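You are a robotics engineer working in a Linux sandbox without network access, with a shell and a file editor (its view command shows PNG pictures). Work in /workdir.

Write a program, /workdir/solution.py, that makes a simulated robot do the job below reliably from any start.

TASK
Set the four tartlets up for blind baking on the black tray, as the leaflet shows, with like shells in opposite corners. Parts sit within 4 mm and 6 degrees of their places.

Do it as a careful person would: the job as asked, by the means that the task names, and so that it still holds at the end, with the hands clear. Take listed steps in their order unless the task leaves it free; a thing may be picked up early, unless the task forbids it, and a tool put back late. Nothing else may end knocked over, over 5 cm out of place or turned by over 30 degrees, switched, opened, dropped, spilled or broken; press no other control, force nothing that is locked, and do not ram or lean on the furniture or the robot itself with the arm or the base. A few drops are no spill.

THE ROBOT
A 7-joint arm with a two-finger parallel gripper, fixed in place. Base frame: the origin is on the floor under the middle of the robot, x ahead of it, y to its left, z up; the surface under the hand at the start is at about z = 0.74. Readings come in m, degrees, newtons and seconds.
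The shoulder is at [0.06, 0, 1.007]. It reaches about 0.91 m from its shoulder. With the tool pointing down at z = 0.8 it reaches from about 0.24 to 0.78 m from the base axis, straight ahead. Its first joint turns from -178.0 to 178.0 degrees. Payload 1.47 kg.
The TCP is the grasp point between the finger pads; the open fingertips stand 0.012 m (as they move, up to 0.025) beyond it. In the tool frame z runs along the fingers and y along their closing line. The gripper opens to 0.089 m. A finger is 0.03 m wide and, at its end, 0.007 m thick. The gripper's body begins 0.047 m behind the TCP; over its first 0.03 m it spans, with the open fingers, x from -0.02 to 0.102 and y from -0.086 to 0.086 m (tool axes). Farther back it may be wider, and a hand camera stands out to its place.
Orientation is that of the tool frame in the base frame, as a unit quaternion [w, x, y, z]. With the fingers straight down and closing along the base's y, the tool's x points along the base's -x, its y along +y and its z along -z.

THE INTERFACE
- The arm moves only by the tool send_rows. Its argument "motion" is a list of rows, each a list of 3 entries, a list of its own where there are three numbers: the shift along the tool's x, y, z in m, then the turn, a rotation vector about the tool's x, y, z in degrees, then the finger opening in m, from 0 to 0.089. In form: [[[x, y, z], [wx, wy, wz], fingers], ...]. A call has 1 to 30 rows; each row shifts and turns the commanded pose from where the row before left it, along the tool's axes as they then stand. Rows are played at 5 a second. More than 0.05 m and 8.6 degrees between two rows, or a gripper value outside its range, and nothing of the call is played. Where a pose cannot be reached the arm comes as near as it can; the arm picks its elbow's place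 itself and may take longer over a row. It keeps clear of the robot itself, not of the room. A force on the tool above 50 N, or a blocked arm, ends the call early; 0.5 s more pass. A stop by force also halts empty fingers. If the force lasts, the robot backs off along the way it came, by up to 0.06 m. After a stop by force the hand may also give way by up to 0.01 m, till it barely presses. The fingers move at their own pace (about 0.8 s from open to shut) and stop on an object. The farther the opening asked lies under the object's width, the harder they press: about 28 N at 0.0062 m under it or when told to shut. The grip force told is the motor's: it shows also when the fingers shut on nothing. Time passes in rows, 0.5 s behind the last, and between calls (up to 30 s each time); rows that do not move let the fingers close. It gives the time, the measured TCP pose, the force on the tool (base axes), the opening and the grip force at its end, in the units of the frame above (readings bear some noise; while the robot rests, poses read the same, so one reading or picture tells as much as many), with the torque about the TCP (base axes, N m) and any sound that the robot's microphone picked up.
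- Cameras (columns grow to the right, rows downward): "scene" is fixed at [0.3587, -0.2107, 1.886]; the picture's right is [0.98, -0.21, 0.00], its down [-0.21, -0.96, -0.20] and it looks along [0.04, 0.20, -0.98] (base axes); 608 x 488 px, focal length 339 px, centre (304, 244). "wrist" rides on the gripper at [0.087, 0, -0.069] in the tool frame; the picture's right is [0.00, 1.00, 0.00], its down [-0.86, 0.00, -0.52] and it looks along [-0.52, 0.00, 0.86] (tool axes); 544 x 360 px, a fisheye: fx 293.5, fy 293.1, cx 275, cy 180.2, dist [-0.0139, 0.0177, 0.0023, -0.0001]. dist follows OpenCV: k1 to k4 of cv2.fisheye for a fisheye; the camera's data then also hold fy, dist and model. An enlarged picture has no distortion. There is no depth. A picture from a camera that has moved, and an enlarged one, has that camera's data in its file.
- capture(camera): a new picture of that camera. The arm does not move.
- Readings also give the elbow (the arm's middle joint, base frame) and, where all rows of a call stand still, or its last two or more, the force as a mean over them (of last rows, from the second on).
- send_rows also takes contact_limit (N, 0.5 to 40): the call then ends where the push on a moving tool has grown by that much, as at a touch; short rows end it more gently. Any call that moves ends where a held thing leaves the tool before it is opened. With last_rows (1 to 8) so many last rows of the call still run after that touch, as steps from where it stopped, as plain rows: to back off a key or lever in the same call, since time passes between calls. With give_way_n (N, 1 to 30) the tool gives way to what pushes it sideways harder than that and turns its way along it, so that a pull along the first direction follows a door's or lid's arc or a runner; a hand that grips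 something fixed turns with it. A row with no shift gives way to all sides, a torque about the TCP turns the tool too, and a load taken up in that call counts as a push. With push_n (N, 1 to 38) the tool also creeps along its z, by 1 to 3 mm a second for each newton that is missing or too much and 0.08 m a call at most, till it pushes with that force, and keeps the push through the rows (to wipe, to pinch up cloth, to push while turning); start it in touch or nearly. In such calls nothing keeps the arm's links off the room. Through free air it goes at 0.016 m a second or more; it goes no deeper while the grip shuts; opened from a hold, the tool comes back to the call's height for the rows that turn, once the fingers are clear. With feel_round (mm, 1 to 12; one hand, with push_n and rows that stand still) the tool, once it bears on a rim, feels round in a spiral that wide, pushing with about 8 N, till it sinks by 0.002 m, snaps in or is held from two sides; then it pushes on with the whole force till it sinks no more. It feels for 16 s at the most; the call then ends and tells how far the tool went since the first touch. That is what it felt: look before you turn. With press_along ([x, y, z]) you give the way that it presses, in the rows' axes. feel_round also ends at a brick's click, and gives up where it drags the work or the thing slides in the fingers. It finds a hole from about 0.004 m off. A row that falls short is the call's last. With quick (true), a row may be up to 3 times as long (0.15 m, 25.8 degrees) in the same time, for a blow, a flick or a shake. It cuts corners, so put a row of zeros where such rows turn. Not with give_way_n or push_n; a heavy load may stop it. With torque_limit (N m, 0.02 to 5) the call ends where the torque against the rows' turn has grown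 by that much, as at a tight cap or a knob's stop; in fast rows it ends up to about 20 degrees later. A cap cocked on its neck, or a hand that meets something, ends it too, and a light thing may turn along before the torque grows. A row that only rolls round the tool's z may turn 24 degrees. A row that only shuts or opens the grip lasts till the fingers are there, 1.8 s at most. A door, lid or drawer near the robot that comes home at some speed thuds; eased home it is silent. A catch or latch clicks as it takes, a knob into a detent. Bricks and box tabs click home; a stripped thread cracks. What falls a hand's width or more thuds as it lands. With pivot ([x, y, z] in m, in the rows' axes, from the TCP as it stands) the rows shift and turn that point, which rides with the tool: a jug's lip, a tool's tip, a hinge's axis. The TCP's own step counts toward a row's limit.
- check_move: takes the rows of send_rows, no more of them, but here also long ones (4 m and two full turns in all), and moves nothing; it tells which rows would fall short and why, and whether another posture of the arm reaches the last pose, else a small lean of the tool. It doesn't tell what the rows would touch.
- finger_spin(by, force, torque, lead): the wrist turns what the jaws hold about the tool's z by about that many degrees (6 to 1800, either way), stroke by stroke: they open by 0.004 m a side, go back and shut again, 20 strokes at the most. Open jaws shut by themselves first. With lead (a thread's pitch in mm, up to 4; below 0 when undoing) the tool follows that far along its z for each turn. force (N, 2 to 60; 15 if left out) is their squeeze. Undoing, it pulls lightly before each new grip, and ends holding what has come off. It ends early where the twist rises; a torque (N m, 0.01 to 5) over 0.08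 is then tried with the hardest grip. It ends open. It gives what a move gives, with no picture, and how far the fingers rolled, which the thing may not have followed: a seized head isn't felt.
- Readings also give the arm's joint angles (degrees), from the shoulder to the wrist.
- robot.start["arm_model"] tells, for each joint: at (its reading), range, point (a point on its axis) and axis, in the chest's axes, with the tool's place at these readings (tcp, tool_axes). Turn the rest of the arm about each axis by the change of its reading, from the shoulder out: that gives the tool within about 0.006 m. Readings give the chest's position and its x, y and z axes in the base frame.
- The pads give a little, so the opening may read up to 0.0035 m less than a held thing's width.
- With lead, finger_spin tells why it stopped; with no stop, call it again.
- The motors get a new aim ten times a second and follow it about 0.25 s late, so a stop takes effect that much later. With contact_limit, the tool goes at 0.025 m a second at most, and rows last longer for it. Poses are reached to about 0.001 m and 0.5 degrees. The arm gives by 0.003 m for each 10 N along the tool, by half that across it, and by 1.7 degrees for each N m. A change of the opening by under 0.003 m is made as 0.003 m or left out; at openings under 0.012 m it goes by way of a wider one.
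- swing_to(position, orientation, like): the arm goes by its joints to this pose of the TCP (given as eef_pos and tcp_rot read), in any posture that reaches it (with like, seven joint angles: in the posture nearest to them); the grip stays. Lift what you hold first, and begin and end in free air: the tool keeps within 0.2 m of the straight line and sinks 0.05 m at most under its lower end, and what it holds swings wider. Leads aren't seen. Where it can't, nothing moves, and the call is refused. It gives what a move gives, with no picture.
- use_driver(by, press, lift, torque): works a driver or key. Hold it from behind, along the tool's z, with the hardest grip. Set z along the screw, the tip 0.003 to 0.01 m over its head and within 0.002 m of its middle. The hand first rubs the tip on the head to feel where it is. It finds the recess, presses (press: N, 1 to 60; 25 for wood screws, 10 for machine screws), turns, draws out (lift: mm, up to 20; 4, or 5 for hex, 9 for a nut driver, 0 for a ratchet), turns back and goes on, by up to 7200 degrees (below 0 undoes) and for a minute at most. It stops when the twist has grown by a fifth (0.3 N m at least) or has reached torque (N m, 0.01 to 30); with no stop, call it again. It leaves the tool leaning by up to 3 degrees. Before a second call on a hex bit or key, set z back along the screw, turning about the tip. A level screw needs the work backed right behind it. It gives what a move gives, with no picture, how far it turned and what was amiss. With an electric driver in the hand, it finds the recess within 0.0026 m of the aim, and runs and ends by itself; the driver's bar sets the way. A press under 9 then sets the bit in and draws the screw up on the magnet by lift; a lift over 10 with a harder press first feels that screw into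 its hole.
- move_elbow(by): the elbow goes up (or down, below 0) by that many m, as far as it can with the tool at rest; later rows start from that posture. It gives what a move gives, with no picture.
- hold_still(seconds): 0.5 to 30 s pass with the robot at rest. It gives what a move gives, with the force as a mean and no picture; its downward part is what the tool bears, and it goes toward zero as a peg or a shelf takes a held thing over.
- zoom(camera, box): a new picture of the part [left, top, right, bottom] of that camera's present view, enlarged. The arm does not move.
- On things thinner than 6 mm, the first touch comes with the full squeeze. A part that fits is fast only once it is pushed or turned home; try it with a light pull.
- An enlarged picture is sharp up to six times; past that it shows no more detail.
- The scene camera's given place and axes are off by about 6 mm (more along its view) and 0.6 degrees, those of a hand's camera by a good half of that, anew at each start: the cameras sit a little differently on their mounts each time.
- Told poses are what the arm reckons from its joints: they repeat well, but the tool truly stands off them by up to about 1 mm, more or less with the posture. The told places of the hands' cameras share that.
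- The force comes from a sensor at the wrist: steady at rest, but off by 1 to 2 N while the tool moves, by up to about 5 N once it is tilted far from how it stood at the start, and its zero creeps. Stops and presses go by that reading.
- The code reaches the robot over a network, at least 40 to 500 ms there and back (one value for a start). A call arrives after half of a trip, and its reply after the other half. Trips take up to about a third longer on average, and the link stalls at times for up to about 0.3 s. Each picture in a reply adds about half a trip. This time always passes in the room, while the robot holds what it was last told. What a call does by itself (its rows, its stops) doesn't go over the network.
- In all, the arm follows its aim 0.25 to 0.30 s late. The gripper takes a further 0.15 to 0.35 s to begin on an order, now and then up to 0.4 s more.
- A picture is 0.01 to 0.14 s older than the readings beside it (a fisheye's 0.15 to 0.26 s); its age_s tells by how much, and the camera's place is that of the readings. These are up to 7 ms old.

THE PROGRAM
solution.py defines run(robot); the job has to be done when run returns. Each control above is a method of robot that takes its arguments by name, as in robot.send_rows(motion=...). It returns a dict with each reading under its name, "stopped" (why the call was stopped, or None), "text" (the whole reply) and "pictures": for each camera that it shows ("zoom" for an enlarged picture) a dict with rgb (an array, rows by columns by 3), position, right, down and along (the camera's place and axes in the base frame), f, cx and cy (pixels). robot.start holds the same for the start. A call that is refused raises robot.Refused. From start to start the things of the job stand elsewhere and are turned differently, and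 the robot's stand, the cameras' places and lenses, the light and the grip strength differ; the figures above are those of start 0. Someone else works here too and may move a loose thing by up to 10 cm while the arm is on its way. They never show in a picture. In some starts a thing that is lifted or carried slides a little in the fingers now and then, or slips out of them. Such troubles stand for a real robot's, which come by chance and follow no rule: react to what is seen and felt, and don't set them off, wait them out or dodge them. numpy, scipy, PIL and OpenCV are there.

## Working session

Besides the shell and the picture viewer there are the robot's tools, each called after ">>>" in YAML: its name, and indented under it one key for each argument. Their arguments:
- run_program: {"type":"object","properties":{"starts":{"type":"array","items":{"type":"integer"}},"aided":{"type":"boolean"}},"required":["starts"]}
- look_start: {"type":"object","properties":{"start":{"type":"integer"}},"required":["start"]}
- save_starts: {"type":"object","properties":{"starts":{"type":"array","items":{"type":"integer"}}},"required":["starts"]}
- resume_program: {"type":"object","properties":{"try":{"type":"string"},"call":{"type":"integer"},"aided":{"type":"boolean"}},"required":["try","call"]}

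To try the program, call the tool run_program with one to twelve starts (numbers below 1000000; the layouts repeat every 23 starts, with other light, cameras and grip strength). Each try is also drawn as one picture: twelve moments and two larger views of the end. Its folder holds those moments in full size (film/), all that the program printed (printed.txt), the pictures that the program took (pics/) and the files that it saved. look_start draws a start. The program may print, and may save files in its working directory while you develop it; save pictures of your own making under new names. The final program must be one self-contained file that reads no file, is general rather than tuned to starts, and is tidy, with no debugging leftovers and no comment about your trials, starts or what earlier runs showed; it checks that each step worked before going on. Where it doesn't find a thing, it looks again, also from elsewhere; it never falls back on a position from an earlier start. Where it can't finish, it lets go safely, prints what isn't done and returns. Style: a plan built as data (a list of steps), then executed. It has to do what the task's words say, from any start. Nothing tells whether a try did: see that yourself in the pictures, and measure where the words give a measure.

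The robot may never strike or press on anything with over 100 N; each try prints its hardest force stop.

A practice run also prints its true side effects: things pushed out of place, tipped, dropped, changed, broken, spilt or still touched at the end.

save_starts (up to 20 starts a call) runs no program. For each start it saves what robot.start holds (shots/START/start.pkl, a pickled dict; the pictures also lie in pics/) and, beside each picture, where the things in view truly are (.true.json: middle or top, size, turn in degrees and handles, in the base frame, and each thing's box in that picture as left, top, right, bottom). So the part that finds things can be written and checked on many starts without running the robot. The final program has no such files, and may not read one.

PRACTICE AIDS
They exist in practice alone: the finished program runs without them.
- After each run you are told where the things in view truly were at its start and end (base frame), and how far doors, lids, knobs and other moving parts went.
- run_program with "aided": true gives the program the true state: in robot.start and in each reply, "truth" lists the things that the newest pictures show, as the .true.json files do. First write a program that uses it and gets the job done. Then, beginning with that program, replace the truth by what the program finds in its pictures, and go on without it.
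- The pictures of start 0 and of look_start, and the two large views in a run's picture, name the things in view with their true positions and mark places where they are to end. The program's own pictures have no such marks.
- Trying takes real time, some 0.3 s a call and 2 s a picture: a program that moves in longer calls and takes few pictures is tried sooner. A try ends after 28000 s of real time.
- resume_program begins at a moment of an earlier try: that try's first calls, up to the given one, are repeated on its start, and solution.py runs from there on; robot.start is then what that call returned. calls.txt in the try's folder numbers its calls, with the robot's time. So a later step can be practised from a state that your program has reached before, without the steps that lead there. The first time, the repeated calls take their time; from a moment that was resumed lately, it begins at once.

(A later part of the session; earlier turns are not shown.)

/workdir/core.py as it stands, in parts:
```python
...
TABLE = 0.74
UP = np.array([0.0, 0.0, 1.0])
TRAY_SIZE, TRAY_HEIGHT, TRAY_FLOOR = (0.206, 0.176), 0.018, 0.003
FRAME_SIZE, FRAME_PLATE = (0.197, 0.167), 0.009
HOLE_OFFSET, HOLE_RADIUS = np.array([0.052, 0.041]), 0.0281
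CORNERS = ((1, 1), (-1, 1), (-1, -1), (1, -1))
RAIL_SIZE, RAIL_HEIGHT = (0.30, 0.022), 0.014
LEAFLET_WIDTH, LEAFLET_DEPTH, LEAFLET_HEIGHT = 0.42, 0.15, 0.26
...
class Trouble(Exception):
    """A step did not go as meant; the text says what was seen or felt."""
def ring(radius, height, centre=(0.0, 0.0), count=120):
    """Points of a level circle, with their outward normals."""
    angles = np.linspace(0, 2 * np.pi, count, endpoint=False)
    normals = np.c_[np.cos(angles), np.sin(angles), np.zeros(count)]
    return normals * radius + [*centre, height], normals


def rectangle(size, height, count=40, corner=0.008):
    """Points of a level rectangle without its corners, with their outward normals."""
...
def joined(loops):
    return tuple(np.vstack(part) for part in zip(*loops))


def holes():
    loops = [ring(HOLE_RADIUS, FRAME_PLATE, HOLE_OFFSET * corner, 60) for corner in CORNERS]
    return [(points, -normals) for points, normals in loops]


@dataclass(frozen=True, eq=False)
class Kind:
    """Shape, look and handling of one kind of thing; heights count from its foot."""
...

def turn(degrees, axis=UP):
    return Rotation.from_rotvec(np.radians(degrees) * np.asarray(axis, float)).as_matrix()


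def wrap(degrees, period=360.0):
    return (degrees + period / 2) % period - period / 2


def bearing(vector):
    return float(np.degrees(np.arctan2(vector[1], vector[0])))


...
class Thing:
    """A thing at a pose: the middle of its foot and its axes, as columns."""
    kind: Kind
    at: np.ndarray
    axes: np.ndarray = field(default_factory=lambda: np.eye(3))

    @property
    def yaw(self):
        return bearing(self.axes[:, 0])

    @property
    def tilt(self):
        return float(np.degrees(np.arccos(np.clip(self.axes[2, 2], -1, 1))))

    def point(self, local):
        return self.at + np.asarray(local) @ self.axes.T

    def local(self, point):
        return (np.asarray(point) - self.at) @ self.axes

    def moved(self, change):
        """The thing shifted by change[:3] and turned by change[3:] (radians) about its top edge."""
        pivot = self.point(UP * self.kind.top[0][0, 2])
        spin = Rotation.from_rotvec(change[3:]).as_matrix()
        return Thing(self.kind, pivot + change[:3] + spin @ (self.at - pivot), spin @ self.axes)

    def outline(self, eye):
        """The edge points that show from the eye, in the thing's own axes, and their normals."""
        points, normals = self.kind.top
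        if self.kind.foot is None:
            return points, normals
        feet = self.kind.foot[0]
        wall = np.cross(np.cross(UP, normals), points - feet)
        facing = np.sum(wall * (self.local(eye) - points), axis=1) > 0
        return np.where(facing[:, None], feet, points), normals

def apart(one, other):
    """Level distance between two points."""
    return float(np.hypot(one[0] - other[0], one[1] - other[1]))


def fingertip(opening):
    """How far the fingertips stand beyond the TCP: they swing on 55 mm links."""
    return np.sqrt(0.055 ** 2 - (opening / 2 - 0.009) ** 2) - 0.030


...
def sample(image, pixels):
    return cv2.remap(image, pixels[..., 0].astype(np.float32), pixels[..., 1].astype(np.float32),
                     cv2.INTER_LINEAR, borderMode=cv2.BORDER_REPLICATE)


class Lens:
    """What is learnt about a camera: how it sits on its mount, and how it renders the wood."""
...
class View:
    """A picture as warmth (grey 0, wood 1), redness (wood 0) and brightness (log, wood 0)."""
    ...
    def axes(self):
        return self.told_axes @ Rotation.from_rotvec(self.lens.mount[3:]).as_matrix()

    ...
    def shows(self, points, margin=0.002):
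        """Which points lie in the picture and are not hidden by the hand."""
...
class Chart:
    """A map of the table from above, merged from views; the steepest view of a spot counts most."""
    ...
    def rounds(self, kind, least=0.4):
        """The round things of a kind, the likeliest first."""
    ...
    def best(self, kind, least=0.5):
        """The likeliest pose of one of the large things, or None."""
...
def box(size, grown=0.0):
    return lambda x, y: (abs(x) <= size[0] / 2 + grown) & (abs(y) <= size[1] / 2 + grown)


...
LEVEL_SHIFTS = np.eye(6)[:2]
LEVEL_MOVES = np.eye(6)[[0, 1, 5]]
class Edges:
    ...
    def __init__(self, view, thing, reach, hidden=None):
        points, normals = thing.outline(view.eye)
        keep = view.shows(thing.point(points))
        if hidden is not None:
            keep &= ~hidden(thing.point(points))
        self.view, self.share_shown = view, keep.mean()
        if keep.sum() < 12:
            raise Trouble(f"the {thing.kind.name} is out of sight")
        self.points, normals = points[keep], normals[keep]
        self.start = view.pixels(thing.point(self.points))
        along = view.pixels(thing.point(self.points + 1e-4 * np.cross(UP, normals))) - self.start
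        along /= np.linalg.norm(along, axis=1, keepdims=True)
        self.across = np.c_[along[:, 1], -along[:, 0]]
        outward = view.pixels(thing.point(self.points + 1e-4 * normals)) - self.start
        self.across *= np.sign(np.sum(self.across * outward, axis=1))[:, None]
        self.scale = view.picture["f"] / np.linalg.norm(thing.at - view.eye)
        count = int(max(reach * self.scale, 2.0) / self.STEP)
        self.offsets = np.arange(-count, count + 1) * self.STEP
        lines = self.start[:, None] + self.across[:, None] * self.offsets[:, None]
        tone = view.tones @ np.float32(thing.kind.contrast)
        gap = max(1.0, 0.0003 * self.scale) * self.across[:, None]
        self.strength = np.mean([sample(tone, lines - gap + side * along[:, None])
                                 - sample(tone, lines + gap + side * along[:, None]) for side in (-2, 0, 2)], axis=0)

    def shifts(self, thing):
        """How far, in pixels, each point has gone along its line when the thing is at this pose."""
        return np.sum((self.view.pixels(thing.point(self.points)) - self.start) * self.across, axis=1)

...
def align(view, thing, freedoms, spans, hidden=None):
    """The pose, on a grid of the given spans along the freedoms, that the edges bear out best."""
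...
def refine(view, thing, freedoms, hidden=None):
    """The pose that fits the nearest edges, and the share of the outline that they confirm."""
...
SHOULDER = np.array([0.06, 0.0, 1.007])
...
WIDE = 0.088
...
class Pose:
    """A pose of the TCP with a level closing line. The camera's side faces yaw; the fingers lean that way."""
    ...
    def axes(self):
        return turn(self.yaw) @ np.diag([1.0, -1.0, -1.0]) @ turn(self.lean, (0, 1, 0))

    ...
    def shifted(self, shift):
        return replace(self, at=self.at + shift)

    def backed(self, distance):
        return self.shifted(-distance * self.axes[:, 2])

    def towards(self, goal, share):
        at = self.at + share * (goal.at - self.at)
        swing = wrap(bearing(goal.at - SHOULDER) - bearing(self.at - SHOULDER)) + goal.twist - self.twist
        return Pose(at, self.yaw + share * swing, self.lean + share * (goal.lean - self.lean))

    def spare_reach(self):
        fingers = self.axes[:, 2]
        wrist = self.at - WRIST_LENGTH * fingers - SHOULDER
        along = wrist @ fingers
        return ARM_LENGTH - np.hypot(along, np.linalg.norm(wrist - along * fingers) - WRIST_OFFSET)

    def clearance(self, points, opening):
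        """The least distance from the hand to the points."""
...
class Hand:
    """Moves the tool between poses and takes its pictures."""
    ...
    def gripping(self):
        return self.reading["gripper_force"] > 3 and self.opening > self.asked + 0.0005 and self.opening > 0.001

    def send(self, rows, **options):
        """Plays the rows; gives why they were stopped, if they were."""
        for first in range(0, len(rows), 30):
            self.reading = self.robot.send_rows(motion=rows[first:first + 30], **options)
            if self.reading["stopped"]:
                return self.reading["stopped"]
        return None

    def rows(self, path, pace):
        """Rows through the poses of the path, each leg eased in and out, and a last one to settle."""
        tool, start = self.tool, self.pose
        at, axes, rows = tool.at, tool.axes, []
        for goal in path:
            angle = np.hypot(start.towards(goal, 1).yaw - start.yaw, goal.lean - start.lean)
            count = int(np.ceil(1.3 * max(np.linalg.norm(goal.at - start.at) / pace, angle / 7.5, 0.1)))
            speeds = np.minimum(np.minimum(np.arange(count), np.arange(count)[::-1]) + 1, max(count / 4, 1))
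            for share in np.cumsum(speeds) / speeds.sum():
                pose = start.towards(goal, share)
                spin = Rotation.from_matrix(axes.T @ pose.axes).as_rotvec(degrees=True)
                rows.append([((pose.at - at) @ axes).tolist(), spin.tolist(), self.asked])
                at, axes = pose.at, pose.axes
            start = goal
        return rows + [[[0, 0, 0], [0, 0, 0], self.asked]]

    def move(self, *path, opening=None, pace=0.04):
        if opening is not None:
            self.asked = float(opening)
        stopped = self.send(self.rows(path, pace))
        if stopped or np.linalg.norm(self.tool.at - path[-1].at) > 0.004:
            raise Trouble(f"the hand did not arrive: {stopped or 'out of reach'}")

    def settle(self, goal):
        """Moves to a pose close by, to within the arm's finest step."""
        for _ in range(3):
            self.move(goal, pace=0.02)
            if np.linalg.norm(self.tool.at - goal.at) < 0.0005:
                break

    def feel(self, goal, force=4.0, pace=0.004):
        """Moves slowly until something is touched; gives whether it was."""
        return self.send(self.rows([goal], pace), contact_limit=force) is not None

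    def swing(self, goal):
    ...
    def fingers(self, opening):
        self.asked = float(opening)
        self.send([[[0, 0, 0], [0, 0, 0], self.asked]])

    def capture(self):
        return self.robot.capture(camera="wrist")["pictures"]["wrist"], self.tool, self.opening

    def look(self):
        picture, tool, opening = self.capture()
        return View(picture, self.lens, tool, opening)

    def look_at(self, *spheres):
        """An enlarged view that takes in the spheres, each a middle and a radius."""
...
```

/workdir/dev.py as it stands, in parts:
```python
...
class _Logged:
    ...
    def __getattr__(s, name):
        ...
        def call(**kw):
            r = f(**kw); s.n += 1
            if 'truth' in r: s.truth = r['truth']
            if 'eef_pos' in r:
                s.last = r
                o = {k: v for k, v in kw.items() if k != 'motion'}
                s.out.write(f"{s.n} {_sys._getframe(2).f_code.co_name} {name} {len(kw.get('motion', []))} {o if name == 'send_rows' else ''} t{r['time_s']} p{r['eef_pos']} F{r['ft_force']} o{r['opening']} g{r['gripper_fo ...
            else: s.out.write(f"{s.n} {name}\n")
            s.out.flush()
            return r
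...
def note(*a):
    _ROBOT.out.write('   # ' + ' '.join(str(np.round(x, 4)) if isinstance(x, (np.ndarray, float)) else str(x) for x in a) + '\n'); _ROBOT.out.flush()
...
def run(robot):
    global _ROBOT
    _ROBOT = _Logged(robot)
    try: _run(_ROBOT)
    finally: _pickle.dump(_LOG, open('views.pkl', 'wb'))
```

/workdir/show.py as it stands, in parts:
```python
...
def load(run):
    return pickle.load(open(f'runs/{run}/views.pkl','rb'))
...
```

```bash
cd /workdir && python - <<'EOF'
import re
a=open('src/a_model.py').read()
i=a.index('@dataclass(frozen=True, eq=False)\nclass Kind'); j=a.index('def turn(')
a=a[:i]+'''def edge(contrast, *loops):
    """An edge to look for. One loop shows all round; several, from the foot up, span a wall of which the
    silhouette shows. The contrast tells how warmth, redness and brightness rise against the normals."""
    return np.array([points for points, _ in loops]), loops[0][1], np.float32(contrast)


def inward(loop):
    return loop[0], -loop[1]


@dataclass(frozen=True, eq=False)
class Kind:
    """Shape, look and handling of one kind of thing; heights count from its foot."""
    name: str
    colour: str
    radius: float
    height: float
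    edges: tuple = ()
    grip_width: float = 0.0
    grip_height: float = 0.0
    bite: float = 0.0           # how far the fingertips reach below the grip height
    squeeze: float = 0.0        # how far under the grip width the fingers are told to close
    seat: float = 0.0           # height of its foot over the table when it is in its place
    brim: float = 0.0           # height over the table of what the fingers would land on there


def shell(name, colour, contrast):
    edges = (edge(contrast, ring(0.021, 0.0), ring(0.0252, 0.0178)), edge((0, 0, 2), inward(ring(0.0229, 0.018))))
    return Kind(name, colour, 0.026, 0.018, edges, grip_width=0.052, grip_height=0.018, bite=0.0055,
                squeeze=0.0038, seat=TRAY_FLOOR + 0.0036, brim=TRAY_FLOOR + 0.018)


TRAY = Kind("tray", "black", 0.136, TRAY_HEIGHT,
            (edge((-0.5, 0, -1), rectangle((0.2045, 0.1745), 0.0), rectangle((0.2042, 0.1742), TRAY_HEIGHT)),))
FRAME = Kind("frame", "grey", 0.129, 0.040,
             (edge((-0.6, 0, 1), joined([rectangle(FRAME_SIZE, FRAME_PLATE)] + [
                 inward(ring(HOLE_RADIUS, FRAME_PLATE, HOLE_OFFSET * corner, 60)) for corner in CORNERS])),),
             grip_width=0.022, grip_height=0.036, bite=0.018, squeeze=0.008, seat=TRAY_FLOOR, brim=TRAY_HEIGHT)
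HOLE = Kind("hole", "black", HOLE_RADIUS, 0.0, (edge((0, 0, -1), ring(HOLE_RADIUS, 0.0)),))
TIN = Kind("tin", "gold", 0.029, 0.018, (edge((1, 0, 0), ring(0.0247, 0.0), ring(0.0285, 0.0177)),),
           grip_width=0.058, grip_height=0.018, bite=0.007, squeeze=0.006, seat=TRAY_FLOOR,
           brim=TRAY_FLOOR + FRAME_PLATE)
BOTTOM = Kind("loose bottom", "grey", 0.022, 0.0016, (edge((-0.6, 0, 1), ring(0.022, 0.0016)),),
              grip_width=0.044, grip_height=0.001, bite=0.004, squeeze=0.006, seat=TRAY_FLOOR + 0.002,
              brim=TRAY_FLOOR + 0.017)
PLAIN = shell("plain shell", "cream", (0, -2, 2))
COCOA = shell("cocoa shell", "brown", (0, 1, -0.7))
WEIGHT = Kind("pie weight", "blue", 0.0205, 0.034, (edge((-0.5, 0, 0), ring(0.02045, 0.011)),),
              grip_width=0.0175, grip_height=0.030, bite=0.010, squeeze=0.006, seat=TRAY_FLOOR + 0.0066,
              brim=TRAY_FLOOR + 0.020)
RAIL = Kind("rail", "rail", 0.15, RAIL_HEIGHT)
LEAFLET = Kind("leaflet", "white", 0.21, LEAFLET_HEIGHT)
ROUND_KINDS = (TIN, BOTTOM, PLAIN, COCOA, WEIGHT)


'''+a[j:]
i=a.index('def holes():'); j=a.index('def edge(')
a=a[:i]+a[j:]
a=a.replace('(0.206, 0.176), 0.018, 0.003','(0.206, 0.176), 0.018, 0.004')
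i=a.index('    def moved(self'); j=a.index('def apart(')
a=a[:i]+'''    @property
    def grip(self):
        return self.point(UP * self.kind.grip_height)

    def moved(self, change):
        """The thing shifted by change[:3] and turned by change[3:] (radians) about where it is gripped."""
        spin = Rotation.from_rotvec(change[3:]).as_matrix()
        return Thing(self.kind, self.grip + change[:3] + spin @ (self.at - self.grip), spin @ self.axes)

    def outline(self, eye):
        """The edge points that show from the eye, in the thing's own axes, their normals and contrasts."""
        parts = []
        for loops, normals, contrast in self.kind.edges:
            walls = np.cross(np.cross(UP, normals), np.diff(loops, axis=0))
            averted = np.sum(walls * (self.local(eye) - loops[1:]), axis=2) < 0
            points = loops[averted.sum(axis=0), np.arange(len(normals))]
            parts.append((points, normals, np.tile(contrast, (len(points), 1))))
        return joined(parts)


'''+a[j:]
open('src/a_model.py','w').write(a)

b=open('src/b_sight.py').read()
b=b.replace("points, normals = thing.outline(view.eye)","points, normals, contrasts = thing.outline(view.eye)")
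i=b.index("        tone = view.tones @"); j=b.index("    def shifts(self")
b=b[:i]+'''        gap = max(1.0, 0.0003 * self.scale) * self.across[:, None]
        rise = np.mean([sample(view.tones, lines - gap + side * along[:, None])
                        - sample(view.tones, lines + gap + side * along[:, None]) for side in (-2, 0, 2)], axis=0)
        self.strength = np.sum(rise * contrasts[keep][:, None], axis=2)

'''+b[j:]
open('src/b_sight.py','w').write(b)

c=open('src/c_hand.py').read()
c=c.replace('''        return self.reading["gripper_force"] > 3 and self.opening > self.asked + 0.0005 and self.opening > 0.001''',
'''        return self.reading["gripper_force"] > 2 and self.opening > self.asked + 0.0003''')
open('src/c_hand.py','w').write(c)
EOF
cat > src/d_job.py <<'EOF'


# ------------------------------------------------------------------------------------- the plan

@dataclass(frozen=True)
class Step:
    """Put one thing of a kind in its place; a corner is given along the tray's long and short side."""
    kind: Kind
    corner: tuple = None

    def __str__(self):
        return f"{self.kind.name} into " + (f"corner {self.corner}" if self.corner else "the tray")


def plan():
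    steps = [Step(FRAME)]
    steps += [Step(TIN, corner) for corner in CORNERS]
    steps += [Step(BOTTOM, corner) for corner in CORNERS]
    steps += [Step(COCOA if corner[0] == corner[1] else PLAIN, corner) for corner in CORNERS]
    steps += [Step(WEIGHT, corner) for corner in CORNERS]
    return steps


# -------------------------------------------------------------------------------------- the job

ROUND_MOVES = np.eye(6)[:5]
TRAVEL_HEIGHT = 0.06        # of the fingertips, or of what they hold, over the table
STANDOFF = 0.014            # of the fingertips over a thing while it is looked at
MOST_LEAN_TO_PLACE = 10
ATTEMPTS = 6


def obstacle_points(thing):
    kind = thing.kind
    if kind is LEAFLET:
        rise, across = np.meshgrid(np.linspace(0, 1, 20), np.linspace(-0.5, 0.5, 28) * LEAFLET_WIDTH)
        face = np.dstack([rise * LEAFLET_DEPTH, across, rise * LEAFLET_HEIGHT]).reshape(-1, 3)
        return thing.point(face)
    if kind is RAIL:
        loops = [rectangle(RAIL_SIZE, RAIL_HEIGHT, 40, 0)]
    elif kind is TRAY:
        loops = [rectangle(TRAY_SIZE, TRAY_HEIGHT, 24, 0)]
    elif kind is FRAME:
        loops = [rectangle(FRAME_SIZE, FRAME_PLATE, 24, 0), ring(0.011, kind.height, count=8)]
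    elif kind is WEIGHT:
        loops = [ring(kind.radius, 0.012, count=16), ring(0.009, kind.height, count=8)]
    else:
        loops = [ring(kind.radius, kind.height, count=20)]
    return thing.point(joined(loops)[0])


def grasp_pose(thing, yaw, lean):
    """The hand round a thing, no deeper than leaves the fingers' corners clear of what lies below."""
    kind = thing.kind
    room = {WEIGHT: 0.015, FRAME: 0.022, BOTTOM: 0.012}.get(kind, 0.0155)
    bite = min(kind.bite, (room - 0.015 * abs(np.sin(np.radians(lean)))) / np.cos(np.radians(lean)))
    return Pose(thing.grip, yaw, lean).backed(fingertip(kind.grip_width) - bite)


def approach_opening(kind):
    return kind.grip_width + (0.02 if kind in (FRAME, WEIGHT) else 0.012)


def fit_level(view, thing, span=0.006, hidden=None):
    """The pose of a thing that stands level near where it is thought to be, and the quality of the fit."""
    if thing.kind in (TRAY, FRAME):
        freedoms, spans = LEVEL_MOVES, (span, span, 0.05)
    else:
        freedoms, spans = LEVEL_SHIFTS, (span, span)
    return refine(view, align(view, thing, freedoms, spans, hidden), freedoms, hidden)


class Job:
    def __init__(self, robot):
        self.hand = Hand(robot)
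        self.tray, self.fixtures, self.loose, self.placed = None, [], [], {}
        self.held = None

    # -- knowing the table

    def obstacles(self, near, but=None):
        things = self.loose + self.fixtures + [self.tray] + list(self.placed.values())
        points = np.vstack([obstacle_points(thing) for thing in things if thing is not but])
        return points[np.linalg.norm(points - near, axis=1) < 0.4]

    def survey(self):
        hand, shots = self.hand, []
        for heading in (-45, -10, 25, 60, 95):
            hand.swing(Pose(SHOULDER + turn(heading) @ [0.5, 0, 0.113], heading, 35))
            shots.append(hand.capture())
        hand.lens = hand.lens or Lens([shot[0] for shot in shots])
        self.overview = [View(picture, hand.lens, tool, opening) for picture, tool, opening in shots]
        self.take_stock()
        heading = bearing(self.tray.at - SHOULDER)
        hand.swing(Pose(SHOULDER + turn(heading) @ [0.45, 0, -0.05], heading))

    def take_stock(self):
        fine, coarse = (Chart(self.overview, (0.35, 0.15), 0.78, cell) for cell in (0.0025, 0.005))
        self.tray, frame, rail, leaflet = (coarse.best(kind) for kind in (TRAY, FRAME, RAIL, LEAFLET))
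        self.fixtures, self.loose = [rail, leaflet], [frame]
        for kind, count in zip(ROUND_KINDS, (4, 4, 2, 2, 4)):
            self.loose += fine.rounds(kind, 0.6)[:count]
        for thing in self.loose:
            if thing.kind is BOTTOM:
                thing.at[2] += RAIL_HEIGHT

    def calibrate(self):
        hand = self.hand
        disc = min((t for t in self.loose if t.kind is BOTTOM), key=lambda t: abs(apart(t.at, SHOULDER) - 0.45))
        heading, fits, marks = bearing(disc.at - SHOULDER), [], ring(BOTTOM.radius, BOTTOM.height, count=12)[0]
        for twist, height, aside in ((0, 0.15, 0.08), (-85, 0.15, 0), (-85, 0.05, 0), (0, 0.05, 0), (85, 0.05, 0), (85, 0.15, 0)):
            pose = Pose(disc.at + UP * height, heading + twist)
            hand.move(pose.shifted(aside * pose.axes[:, 1]), opening=WIDE)
            view = hand.look_at((disc.at, 0.045))
            found = Chart([view], disc.at, 0.05, 0.001, disc.at[2] - TABLE).rounds(BOTTOM)[0]
            found.at[2] = disc.at[2]
            found, quality = refine(view, fit_level(view, found)[0], ROUND_MOVES)
            fits.append((view, view.pixels(found.point(marks))))

        def misfit(values):
            hand.lens.mount = values[:6]
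            top = np.array([*values[6:], disc.at[2]])
            errors = []
            for view, pixels in fits:
                scale = view.picture["f"] / np.linalg.norm(top - view.eye)
                errors.append((view.pixels(top + marks) - pixels).ravel() / scale / 0.001)
            return np.r_[np.concatenate(errors), values[:3] / 0.004, values[3:6] / 0.007]
        result = least_squares(misfit, np.r_[np.zeros(6), disc.at[:2]], x_scale=1e-3)
        misfit(result.x)
        note("calibrated", result.x * 1000, np.sqrt(np.mean(misfit(result.x)[:-6] ** 2)))
        self.take_stock()

    def look_down_on(self, point):
        """A wide view of the table round a point."""
        heading, reach = bearing(point - SHOULDER), apart(point, SHOULDER)
        at = SHOULDER + turn(heading) @ [np.clip(reach - 0.13, 0.3, 0.55), 0, TABLE + 0.2 - SHOULDER[2]]
        self.travel(Pose(at, heading, 30), WIDE)
        return self.hand.look()

    def find_again(self, kind, near):
        chart = Chart([self.look_down_on(near)], near, 0.3, 0.0025)
        known = self.loose + list(self.placed.values())
        found = [chart.best(kind)] if kind is FRAME else chart.rounds(kind, 0.5)
        found = [t for t in found if t and all(apart(t.at, other.at) > 0.025 for other in known if other.kind is kind)]
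        if not found:
            raise RuntimeError("lost " + kind.name)
        thing = min(found, key=lambda t: apart(t.at, near))
        if kind is BOTTOM and abs(self.fixtures[0].local(thing.at)[1]) < 0.011:
            thing.at[2] += RAIL_HEIGHT
        note("found again", kind.name, thing.at, thing.score)
        self.loose.append(thing)

    # -- moving about

    @property
    def carried(self):
        """The held thing, where it is now."""
        tool = self.hand.tool
        return Thing(self.held.kind, tool.point(self.held.at), tool.axes @ self.held.axes)

    def hold(self, thing):
        tool = self.hand.tool
        self.held = Thing(thing.kind, tool.local(thing.at), tool.axes.T @ thing.axes)

    def carrying(self, foot, yaw):
        """The pose of the hand that has the held thing upright with its foot at a point."""
        axis = self.held.axes[:, 2]
        pose = Pose(foot, yaw, float(np.degrees(np.arctan2(axis[0], -axis[2]))))
        return pose.shifted(-pose.axes @ self.held.at)

    def travel(self, goal, opening=None):
        """Rises over everything on the table, goes across, round the leaflet and the stand, and comes down."""
        hand = self.hand
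        start = hand.pose
        height = TABLE + TRAVEL_HEIGHT + (start.at[2] - self.carried.at[2] if self.held else 0.025)
        first, last = (pose.shifted(UP * max(height - pose.at[2], 0)) for pose in (start, goal))
        leaflet = obstacle_points(self.fixtures[1])

        def drawn_in(pose, reach):
            way = (pose.at - SHOULDER) * [1, 1, 0]
            return pose.shifted(way * min(reach / np.linalg.norm(way) - 1, 0))

        def gap(route):
            poses = [a.towards(b, share) for a, b in zip(route, route[1:]) for share in np.linspace(0, 1, 12)]
            return min(min(pose.clearance(leaflet, WIDE) for pose in poses), 0.035)
        routes = [[first, last]] + [[first, drawn_in(first, reach), drawn_in(last, reach), last] for reach in (0.62, 0.54, 0.46)]
        path = [start] + max(routes, key=gap) + [goal]
        path = [b for a, b in zip(path, path[1:]) if np.linalg.norm(a.at - b.at) > 0.001 or b is goal]
        hand.move(*path, opening=opening, pace=0.03 if self.held else 0.04)

    def cost(self, poses, points, opening):
        """How awkward it is for the hand to take these poses, or None if it cannot."""
        if min(pose.spare_reach() for pose in poses) < 0.006:
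            return None
        gap = min(pose.clearance(points, opening) for pose in poses)
        return abs(poses[0].twist) / 30 + 1500 * max(0.009 - gap, 0)

    def grasps(self, thing, lean):
        """The ways to take a thing at a lean, each with its cost."""
        points, heading = self.obstacles(thing.at, thing), bearing(thing.at - SHOULDER)
        poses = [grasp_pose(thing, heading + twist, lean) for twist in range(-130, 131, 10)]
        costs = [self.cost([p, p.backed(0.03), p.shifted(UP * 0.06)], points, approach_opening(thing.kind)) for p in poses]
        return [(cost, pose) for cost, pose in zip(costs, poses) if cost is not None]

    def placing_cost(self, place, yaw, lean):
        pose = grasp_pose(place, yaw, lean)
        if abs(pose.twist) > 135:
            return None
        points = self.obstacles(place.at)
        points = points[(points[:, 2] > TABLE + 0.03) | (not self.on_tray(place))]
        return self.cost([pose, pose.shifted(UP * 0.03), pose.shifted(UP * 0.07)], points, place.kind.grip_width + 0.008)

    def on_tray(self, thing):
        return bool(np.all(abs(self.tray.local(thing.at)[:2]) < np.array(TRAY_SIZE) / 2))

    def choose_grasp(self, thing, place):
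        """The best grasp, and the yaw of the hand at the place; the lean stays the same on the way."""
        options = []
        for lean in range(0, 54, 3):
            grasps = self.grasps(thing, lean)
            if thing.kind is FRAME:
                pairs = [(cost, pose, pose.yaw + place.yaw - thing.yaw + flip) for cost, pose in grasps for flip in (0, 180)]
            else:
                pairs = [(*min(grasps, key=lambda g: g[0]), bearing(place.at - SHOULDER) + twist)
                         for twist in range(-120, 121, 15) if grasps]
            for cost, pose, yaw in pairs:
                more = self.placing_cost(place, yaw, lean)
                if more is not None:
                    options.append((cost + more + lean / 2, pose, yaw))
            if options and min(option[0] for option in options) < (lean + 3) / 2:
                break
        if not options:
            raise Trouble(f"the {thing.kind.name} is out of reach")
        cost, pose, yaw = min(options, key=lambda option: option[0])
        note("grasp", thing.kind.name, pose.twist, pose.lean, wrap(yaw - bearing(place.at - SHOULDER)), cost)
        return pose, yaw

    def free_spot(self, thing):
        """A clear spot on the table, near the thing, where an upright hand can take it."""
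        others = self.obstacles(thing.at, thing)
        headings = bearing(thing.at - SHOULDER) + np.arange(-24, 25, 1.5)
        spots = [np.array([*SHOULDER[:2], TABLE]) + turn(heading) @ [reach, 0, 0]
                 for heading in headings for reach in np.arange(0.54, 0.70, 0.015)]
        spots = [Thing(thing.kind, spot) for spot in spots if not self.on_tray(Thing(None, spot))]
        return max(spots, key=lambda spot: min(np.hypot(*(others - spot.at)[:, :2].T).min(), 0.07) - 0.04 * apart(spot.at, thing.at))

    # -- picking and placing

    def pick(self, thing, grasp):
        hand, kind = self.hand, thing.kind
        over = kind.height - kind.grip_height + kind.bite
        self.travel(grasp.backed(over + STANDOFF + (0.03 if kind is FRAME else 0)), WIDE if kind in (FRAME, WEIGHT) else approach_opening(kind) + 0.006)
        view = hand.look() if kind is FRAME else hand.look_at((thing.at + UP * 0.01, 0.05))
        self.loose.remove(thing)
        found, quality = fit_level(view, thing, 0.008)
        if quality < 0.6:
            raise Trouble(f"the {kind.name} is not where it was seen")
        grasp = grasp_pose(found, grasp.yaw + found.yaw - thing.yaw, grasp.lean)
        hand.move(grasp.backed(over + 0.005), opening=approach_opening(kind), pace=0.02)
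        if hand.feel(grasp):
            raise Trouble(f"the fingers met something on the way to the {kind.name}")
        hand.fingers(kind.grip_width - kind.squeeze)
        if not hand.gripping or abs(hand.opening - kind.grip_width) > 0.005:
            raise Trouble(f"the fingers did not close on the {kind.name}")
        self.hold(found)

    def let_go(self):
        hand, kind = self.hand, self.held.kind
        self.held = None
        hand.fingers(kind.grip_width + 0.007)

    def bring_nearer(self, thing):
        hand, spot = self.hand, self.free_spot(thing)
        grasp, yaw = self.choose_grasp(thing, spot)
        self.pick(thing, grasp)
        self.travel(self.carrying(spot.at + UP * 0.02, yaw))
        hand.look_at((self.carried.grip, 0.045))
        hand.feel(self.carrying(spot.at + UP * 0.0015, yaw), pace=0.0025)
        self.let_go()
        hand.move(hand.pose.backed(0.04))
        self.loose.append(spot)
        return spot

    def set_frame(self, yaw):
        hand = self.hand
        self.travel(self.carrying(self.tray.at + UP * 0.04 - 0.05 * turn(yaw)[:, 0], yaw))
        view = hand.look()
        frame, quality = refine(view, fit_level(view, self.carried, 0.004)[0], np.eye(6))
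        self.hold(frame)

        def hidden(points):
            eye, ends = frame.local(view.eye), frame.local(points)
            crossing = eye + (ends - eye) * ((FRAME_PLATE - eye[2]) / (ends[:, 2:] - eye[2]))
            return box(FRAME_SIZE, 0.004)(*crossing[:, :2].T)
        self.tray, quality = fit_level(view, self.tray, 0.008, hidden)
        if quality < 0.6:
            raise Trouble("the tray is not where it was seen")
        yaw = hand.pose.yaw + wrap(self.tray.yaw - frame.yaw, 180)
        for aside in ((0, 0), (-1, 0), (1, 0), (0, 1), (0, -1), (-1, 1), (-1, -1), (1, 1), (1, -1)):
            goal = self.carrying(self.tray.point([*np.multiply(aside, 0.0014), TRAY_FLOOR]), yaw)
            if aside == (0, 0):
                hand.move(goal.shifted(UP * 0.025), pace=0.02)
            hand.settle(goal.shifted(UP * 0.013))
            touched = hand.feel(goal.shifted(UP * -0.001), 4, 0.0025)
            note("touch", touched, (hand.tool.at - goal.at) * 1000)
            if hand.tool.at[2] < goal.at[2] + 0.002:
                break
        self.let_go()
        hand.move(hand.pose.shifted(UP * 0.03), hand.pose.shifted(UP * 0.09))
        hand.fingers(WIDE)
        view = hand.look()
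        frame, quality = fit_level(view, Thing(FRAME, self.tray.point(UP * TRAY_FLOOR), self.tray.axes), 0.004)
        refine(view, frame, np.eye(6))
        self.placed[Step(FRAME)] = frame

    def socket(self, corner):
        """What shows best where the corner's things are stacked: its tin, or the empty hole."""
        hole = Thing(HOLE, self.placed[Step(FRAME)].point([*(HOLE_OFFSET * corner), FRAME_PLATE]))
        return self.placed.get(Step(TIN, corner), hole)

    def place_of(self, step):
        if step.corner is None:
            return Thing(FRAME, self.tray.point(UP * TRAY_FLOOR), self.tray.axes)
        under = [thing for done, thing in self.placed.items() if done.corner == step.corner and thing.kind is not BOTTOM]
        return Thing(step.kind, np.array([*(under[-1] if under else self.socket(step.corner)).at[:2], TABLE + step.kind.seat]))

    def set_round(self, step, yaw):
        hand, kind = self.hand, step.kind
        place, socket = self.place_of(step), self.socket(step.corner)
        viewing = self.carrying(np.array([*place.at[:2], TABLE + TRAVEL_HEIGHT]) - 0.03 * turn(yaw)[:, 0], yaw)
        self.travel(viewing)
        view = hand.look_at((self.carried.at + UP * 0.01, 0.04), (socket.at + UP * 0.01, 0.045))
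        seen, quality = fit_level(view, socket, 0.004)
        fit_level(view, self.carried, 0.004)
        place.at[:2] += (seen.at - socket.at)[:2]
        goal = self.carrying(place.at, yaw)
        lean = np.radians(goal.lean)
        corner = goal.at[2] - fingertip(kind.grip_width) * np.cos(lean) - 0.015 * abs(np.sin(lean))
        goal = goal.shifted(UP * max(0.001, TABLE + kind.brim + 0.002 - corner))
        above = self.carrying(np.array([*place.at[:2], TABLE + 0.032]), yaw)
        hand.move(above.shifted(UP * 0.012), above, pace=0.02)
        hand.settle(above)
        touched = hand.feel(goal, 3, 0.0025)
        note("touch", touched, (hand.tool.at - goal.at) * 1000)
        self.let_go()
        hand.move(hand.pose.shifted(UP * 0.035), viewing.shifted(0.01 * turn(yaw)[:, 0]), pace=0.03)
        view = hand.look_at((place.at + UP * 0.01, 0.045))
        self.placed[step], quality = fit_level(view, place, 0.003)

    def carry_out(self, step):
        for _ in range(ATTEMPTS):
            thing = min((t for t in self.loose if t.kind is step.kind), key=lambda t: apart(t.at, SHOULDER))
            try:
                grasp, yaw = self.choose_grasp(thing, self.place_of(step))
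                if grasp.lean > MOST_LEAN_TO_PLACE and step.kind is not FRAME and apart(thing.at, SHOULDER) > 0.71:
                    thing = self.bring_nearer(thing)
                    grasp, yaw = self.choose_grasp(thing, self.place_of(step))
                self.pick(thing, grasp)
                self.set_frame(yaw) if step.kind is FRAME else self.set_round(step, yaw)
                return
            except Trouble as trouble:
                print(f"{step}: {trouble}")
                note("TROUBLE", trouble)
                if self.held and self.hand.gripping:
                    raise
                self.held = None
                self.find_again(step.kind, self.hand.pose.at)


def run(robot):
    job = Job(robot)
    job.survey()
    job.calibrate()
    for step in plan():
        note("STEP", step)
        job.carry_out(step)
EOF
python - <<'EOF'
c=open('/workdir/src/c_hand.py').read()
c=c.replace('''        at = self.at + share * (goal.at - self.at)
        swing = wrap(bearing(goal.at - SHOULDER) - bearing(self.at - SHOULDER)) + goal.twist - self.twist
        return Pose(at, self.yaw + share * swing, self.lean + share * (goal.lean - self.lean))
''','''        """The pose so far along the arc round the shoulder that leads to the goal."""
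        arc = wrap(bearing(goal.at - SHOULDER) - bearing(self.at - SHOULDER))
        way = (1 - share) * (self.at - SHOULDER) + share * turn(-arc) @ (goal.at - SHOULDER)
        return Pose(SHOULDER + turn(share * arc) @ way, self.yaw + share * (arc + goal.twist - self.twist),
                    self.lean + share * (goal.lean - self.lean))
''')
c=c.replace('''            count = int(np.ceil(1.3 * max(np.linalg.norm(goal.at - start.at) / pace, angle / 7.5, 0.1)))
''','''            length = 2 * np.linalg.norm(start.towards(goal, 0.5).at - start.at) + 2 * np.linalg.norm(start.towards(goal, 0.5).at - goal.at)
            count = int(np.ceil(1.3 * max(length / 2 / pace, angle / 7.5, 0.1)))
''')
c=c.replace('''        return self.send(self.rows([goal], pace), contact_limit=force) is not None
''','''        holding = self.gripping
        stopped = self.send(self.rows([goal], pace), contact_limit=force)
        if holding and not self.gripping:
            raise Trouble("the thing has left the fingers")
        return stopped is not None
''')
open('/workdir/src/c_hand.py','w').write(c)
d=open('/workdir/dev.py').read()
d=d.replace('''                o = {k: v for k, v in kw.items() if k != 'motion'}
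''','''                o = ''
                if s.truth and r['gripper_force'] > 2:
                    things = s.truth['things'] if isinstance(s.truth, dict) else s.truth
                    x = min(things, key=lambda x: np.linalg.norm(np.subtract(x['centre'], r['eef_pos'])))
                    w, *v = r['tcp_rot']; rel = Rotation.from_quat([*v, w]).inv().apply(np.subtract(x['centre'], r['eef_pos']))
                    if np.linalg.norm(rel) < .06: o = f"IN {x['name'][:9]} {np.round(rel * 1000).astype(int)} tilt{x['tilt']}"
''').replace("{o if name == 'send_rows' else ''}","{o}").replace("F{r['ft_force']} ","F{r['ft_force']} T{r['wrist_torque']} ")
d=d.replace("    finally: _pickle","    except Exception:\n        import traceback; print(traceback.format_exc()[-600:]); _ROBOT.capture(camera='scene')\n    finally: _pickle")
open('/workdir/dev.py','w').write(d)
s=open('/workdir/show.py').read(); open('/workdir/show.py','w').write(s)
EOF
./build.sh dev.py && python - <<'EOF'
import sys; sys.path.insert(0,'/workdir')
import core as C, pickle, numpy as np, time, builtins
C.note=lambda *a: print(*[np.round(x,2) if isinstance(x,float) else x for x in a])
L=pickle.load(open('/workdir/layouts.pkl','rb')); K={k.name:k for k in (C.TRAY,C.FRAME,C.RAIL,C.LEAFLET)+C.ROUND_KINDS}
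for s in (3,6,10):
    T=[C.Thing(K[n],a,C.turn(y)) for n,a,y in L[s]]
    j=C.Job.__new__(C.Job); j.loose,j.fixtures,j.tray,j.placed=T[:-3],T[-3:-1],T[-1],{}
    t0=time.time()
    for st in C.plan():
        th=min((t for t in j.loose if t.kind is st.kind),key=lambda t:C.apart(t.at,C.SHOULDER)); p=j.place_of(st)
        g,y=j.choose_grasp(th,p)
        if g.lean>10: sp=j.free_spot(th); print('  spot',sp.at.round(2),th.at.round(2)); j.choose_grasp(th,sp)
        j.loose.remove(th); j.placed[st]=p
    print(s,time.time()-t0)
EOF
```

```text
grasp frame 0.0 3 7.43 1.75
grasp tin 0.0 0 -30.0 1.0
grasp tin 0.0 0 0.0 0.0
grasp tin 0.0 0 -15.0 0.5
grasp tin 0.0 6 0.0 3.0
grasp loose bottom 70.0 0 0.0 2.46
grasp loose bottom -70.0 0 0.0 2.33
grasp loose bottom 60.0 0 -15.0 2.5
grasp loose bottom 50.0 0 0.0 1.67
grasp cocoa shell 0.0 0 -30.0 1.0
grasp plain shell 0.0 0 0.0 0.0
grasp cocoa shell 0.0 0 -15.0 0.5
grasp plain shell 0.0 0 0.0 0.0
grasp pie weight 0.0 0 0.0 0.0
grasp pie weight 0.0 0 0.0 0.0
grasp pie weight 0.0 0 0.0 0.0
grasp pie weight 0.0 0 0.0 0.0
3 1.1879374980926514
grasp frame -30.0 0 5.52 1.18
grasp tin 0.0 0 0.0 0.0
grasp tin 0.0 0 15.0 0.5
grasp tin 0.0 6 0.0 3.0
grasp tin 0.0 24 15.0 12.5
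  spot [0.13 0.69 0.74] [0.15 0.81 0.74]
grasp tin 0.0 24 0.0 12.0
grasp loose bottom -70.0 0 0.0 2.33
grasp loose bottom -60.0 0 15.0 2.5
grasp loose bottom -50.0 0 0.0 1.67
grasp loose bottom -40.0 0 0.0 1.33
grasp cocoa shell 0.0 0 0.0 0.0
grasp plain shell 0.0 0 15.0 0.5
grasp cocoa shell 0.0 42 -45.0 22.88
  spot [0.61 0.39 0.74] [0.84 0.37 0.74]
grasp cocoa shell 0.0 42 -15.0 21.51
grasp plain shell 0.0 0 0.0 0.0
grasp pie weight 0.0 0 0.0 0.0
grasp pie weight 0.0 0 0.0 0.0
grasp pie weight 0.0 0 0.0 0.0
grasp pie weight 0.0 3 0.0 1.5
6 1.3379216194152832
grasp frame 30.0 0 -42.07 2.4
grasp tin 0.0 0 0.0 0.0
grasp tin 0.0 0 -15.0 0.5
grasp tin 0.0 0 0.0 0.0
grasp tin 0.0 6 0.0 3.0
grasp loose bottom -60.0 0 -15.0 2.5
grasp loose bottom -40.0 0 0.0 1.62
grasp loose bottom -40.0 0 0.0 1.33
grasp loose bottom -30.0 0 0.0 1.0
grasp cocoa shell 0.0 0 0.0 0.0
grasp plain shell 0.0 0 -15.0 0.5
grasp cocoa shell 0.0 0 0.0 0.0
grasp plain shell 0.0 0 0.0 0.0
grasp pie weight 0.0 0 0.0 0.0
grasp pie weight 0.0 0 0.0 0.0
grasp pie weight 0.0 0 0.0 0.0
grasp pie weight -20.0 0 0.0 0.67
10 1.260507583618164
```

>>> run_program:
  starts: [0,52,26]
  aided: true

```text
start 0: the program ran to its end; ended at 482 s after 274 calls; force stops 0; side effects: none; picture: runs/009_start0/film.png
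truly, at the start (base frame, m): baking tray middle [0.599, 0.057, 0.749], turned -86.0 degrees; tin frame middle [0.664, 0.392, 0.76], turned -160.0 degrees; fluted tin middle [0.427, 0.19, 0.749], turned -101.0 degrees; fluted tin middle [0.452, 0.306, 0.749], turned -19.0 degrees; fluted tin middle [0.46, 0.526, 0.749], turned -111.0 degrees; fluted tin middle [0.427, 0.093, 0.749], turned -97.0 degrees; loose bottom middle [0.456, -0.043, 0.755], turned -89.0 degrees; loose bottom middle [0.457, -0.119, 0.755], turned -89.0 degrees; loose bottom middle [0.457, -0.195, 0.755], turned -89.0 degrees; loose bottom middle [0.458, -0.271, 0.755], turned -89.0 degrees; plain tartlet shell middle [0.594, -0.157, 0.749], turned -87.0 degrees; cocoa tartlet shell middle [0.559, -0.34, 0.749], turned -88.0 degrees; cocoa tartlet shell middle [0.555, -0.456, 0.749], turned -133.0 degrees; plain tartlet shell middle [0.45, -0.369, 0.749], turned 80.0 degrees; pie weight middle [0.746, -0.06, 0.757], turned -103.0 degrees; pie weight middle [0.535, -0.252, 0.757], turned -86.0 degrees
truly, at the end (base frame, m): baking tray middle [0.599, 0.057, 0.749], turned -86.0 degrees; tin frame middle [0.6, 0.056, 0.764], turned 94.0 degrees; fluted tin middle [0.563, 0.001, 0.753], turned -128.0 degrees; fluted tin middle [0.645, 0.007, 0.753], turned -56.0 degrees; fluted tin middle [0.638, 0.11, 0.753], turned -154.0 degrees; fluted tin middle [0.555, 0.105, 0.753], turned -114.0 degrees; loose bottom middle [0.638, 0.11, 0.747], turned -3.0 degrees; plain tartlet shell middle [0.638, 0.11, 0.756], turned -60.0 degrees; cocoa tartlet shell middle [0.556, 0.104, 0.756], turned -58.0 degrees; cocoa tartlet shell middle [0.645, 0.006, 0.756], turned -90.0 degrees; plain tartlet shell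 middle [0.564, 0.0, 0.756], turned 124.0 degrees; pie weight middle [0.638, 0.109, 0.768], turned -77.0 degrees; pie weight middle [0.556, 0.103, 0.768], turned -46.0 degrees; pie weight middle [0.563, 0.0, 0.768], turned 55.0 degrees; pie weight middle [0.645, 0.005, 0.768], turned -37.0 degrees; leaflet middle [0.914, 0.043, 0.873], turned -84.0 degrees
pie weight into corner (1, -1): the pie weight is not where it was seen

start 52: the program ran to its end; ended at 73 s after 37 calls; force stops 0; side effects: tartlet frame is still touched; picture: runs/009_start52/film.png
truly, at the start (base frame, m): baking tray middle [0.466, 0.498, 0.749], turned -34.0 degrees; tin frame middle [0.251, 0.672, 0.76], turned -47.0 degrees; fluted tin middle [-0.031, 0.732, 0.749], turned 59.0 degrees; fluted tin middle [0.176, 0.547, 0.749], turned 153.0 degrees; fluted tin middle [0.152, 0.809, 0.749], turned -46.0 degrees; fluted tin middle [0.361, 0.362, 0.749], turned -27.0 degrees; loose bottom middle [0.414, 0.261, 0.755], turned -46.0 degrees; loose bottom middle [0.467, 0.207, 0.755], turned -46.0 degrees; loose bottom middle [0.52, 0.152, 0.755], turned -46.0 degrees; loose bottom middle [0.573, 0.098, 0.755], turned -46.0 degrees; plain tartlet shell middle [0.258, 0.459, 0.749], turned 42.0 degrees; cocoa tartlet shell middle [0.842, 0.365, 0.749], turned 63.0 degrees; cocoa tartlet shell middle [0.682, 0.016, 0.749], turned 141.0 degrees; plain tartlet shell middle [0.583, 0.197, 0.749], turned 104.0 degrees; pie weight middle [0.69, 0.361, 0.757], turned 165.0 degrees; pie weight middle [0.615, 0.299, 0.757], turned 137.0 degrees
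truly, at the end (base frame, m): baking tray middle [0.466, 0.498, 0.749], turned -34.0 degrees; tin frame middle [0.438, 0.458, 0.799], turned -33.0 degrees; fluted tin middle [-0.031, 0.732, 0.749], turned 59.0 degrees; fluted tin middle [0.176, 0.547, 0.749], turned 153.0 degrees; fluted tin middle [0.152, 0.809, 0.749], turned -46.0 degrees; fluted tin middle [0.361, 0.362, 0.749], turned -27.0 degrees; loose bottom middle [0.414, 0.261, 0.755], turned -46.0 degrees; loose bottom middle [0.467, 0.207, 0.755], turned -46.0 degrees; loose bottom middle [0.52, 0.152, 0.755], turned -46.0 degrees; loose bottom middle [0.573, 0.098, 0.755], turned -46.0 degrees; plain tartlet shell middle [0.258, 0.459, 0.749], turned 42.0 degrees; cocoa tartlet shell middle [0.842, 0.365, 0.749], turned 63.0 degrees; cocoa tartlet shell middle [0.682, 0.016, 0.749], turned 141.0 degrees; plain tartlet shell middle [0.583, 0.197, 0.749], turned 104.0 degrees; pie weight middle [0.69, 0.361, 0.757], turned 165.0 degrees; pie weight middle [0.615, 0.299, 0.757], turned 137.0 degrees
frame into the tray: the tray is out of sight
n.py", line 894, in set_frame
    self.tray, quality = fit_level(view, self.tray, 0.008, hidden)
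                         ~~~~~~~~~^^^^^^^^^^^^^^^^^^^^^^^^^^^^^^^^
  File "solution.py", line 669, in fit_level
    return refine(view, align(view, thing, freedoms, spans, hidden), freedoms, hidden)
                        ~~~~~^^^^^^^^^^^^^^^^^^^^^^^^^^^^^^^^^^^^^^
  File "solution.py", line 411, in align
    edges = Edges(view, thing, 0.012, hidden)
  File "solution.py", line 372, in __init__
    raise Trouble(f"the {thing.kind.name} is out of sight")
<run_path>.Trouble: the tray is out of sight

start 26: the program ran to its end; ended at 548 s after 276 calls; force stops 0; side effects: none; picture: runs/009_start26/film.png
truly, at the start (base frame, m): baking tray middle [0.602, 0.243, 0.749], turned 89.0 degrees; tin frame middle [0.597, 0.492, 0.76], turned -79.0 degrees; fluted tin middle [0.426, 0.511, 0.749], turned 132.0 degrees; fluted tin middle [0.391, 0.264, 0.749], turned -111.0 degrees; fluted tin middle [0.427, 0.647, 0.749], turned -33.0 degrees; fluted tin middle [0.433, 0.398, 0.749], turned 90.0 degrees; loose bottom middle [0.398, 0.16, 0.755], turned -94.0 degrees; loose bottom middle [0.393, 0.085, 0.755], turned -94.0 degrees; loose bottom middle [0.388, 0.009, 0.755], turned -94.0 degrees; loose bottom middle [0.382, -0.067, 0.755], turned -94.0 degrees; plain tartlet shell middle [0.461, -0.016, 0.749], turned -15.0 degrees; cocoa tartlet shell middle [0.579, -0.083, 0.749], turned 96.0 degrees; cocoa tartlet shell middle [0.396, -0.209, 0.749], turned 4.0 degrees; plain tartlet shell middle [0.703, -0.09, 0.749], turned 63.0 degrees; pie weight middle [0.473, 0.146, 0.757], turned 0.0 degrees; pie weight middle [0.631, 0.022, 0.757], turned 5.0 degrees
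truly, at the end (base frame, m): baking tray middle [0.602, 0.243, 0.749], turned 89.0 degrees; tin frame middle [0.602, 0.243, 0.764], turned -91.0 degrees; fluted tin middle [0.644, 0.19, 0.753], turned 81.0 degrees; fluted tin middle [0.562, 0.295, 0.753], turned -148.0 degrees; fluted tin middle [0.644, 0.294, 0.753], turned -68.0 degrees; fluted tin middle [0.561, 0.191, 0.753], turned 63.0 degrees; loose bottom middle [0.645, 0.294, 0.747], turned -143.0 degrees; loose bottom middle [0.563, 0.294, 0.747], turned -155.0 degrees; plain tartlet shell middle [0.561, 0.191, 0.756], turned 28.0 degrees; cocoa tartlet shell middle [0.644, 0.19, 0.756], turned 108.0 degrees; cocoa tartlet shell middle [0.563, 0.294, 0.756], turned 35.0 degrees; plain tartlet shell middle [0.644, 0.293, 0.756], turned 98.0 degrees; pie weight middle [0.563, 0.293, 0.768], turned 13.0 degrees; pie weight middle [0.645, 0.189, 0.768], turned 21.0 degrees; pie weight middle [0.644, 0.292, 0.768], turned 33.0 degrees; pie weight middle [0.56, 0.191, 0.768], turned -21.0 degrees
plain shell into corner (-1, 1): the plain shell is not where it was seen
```

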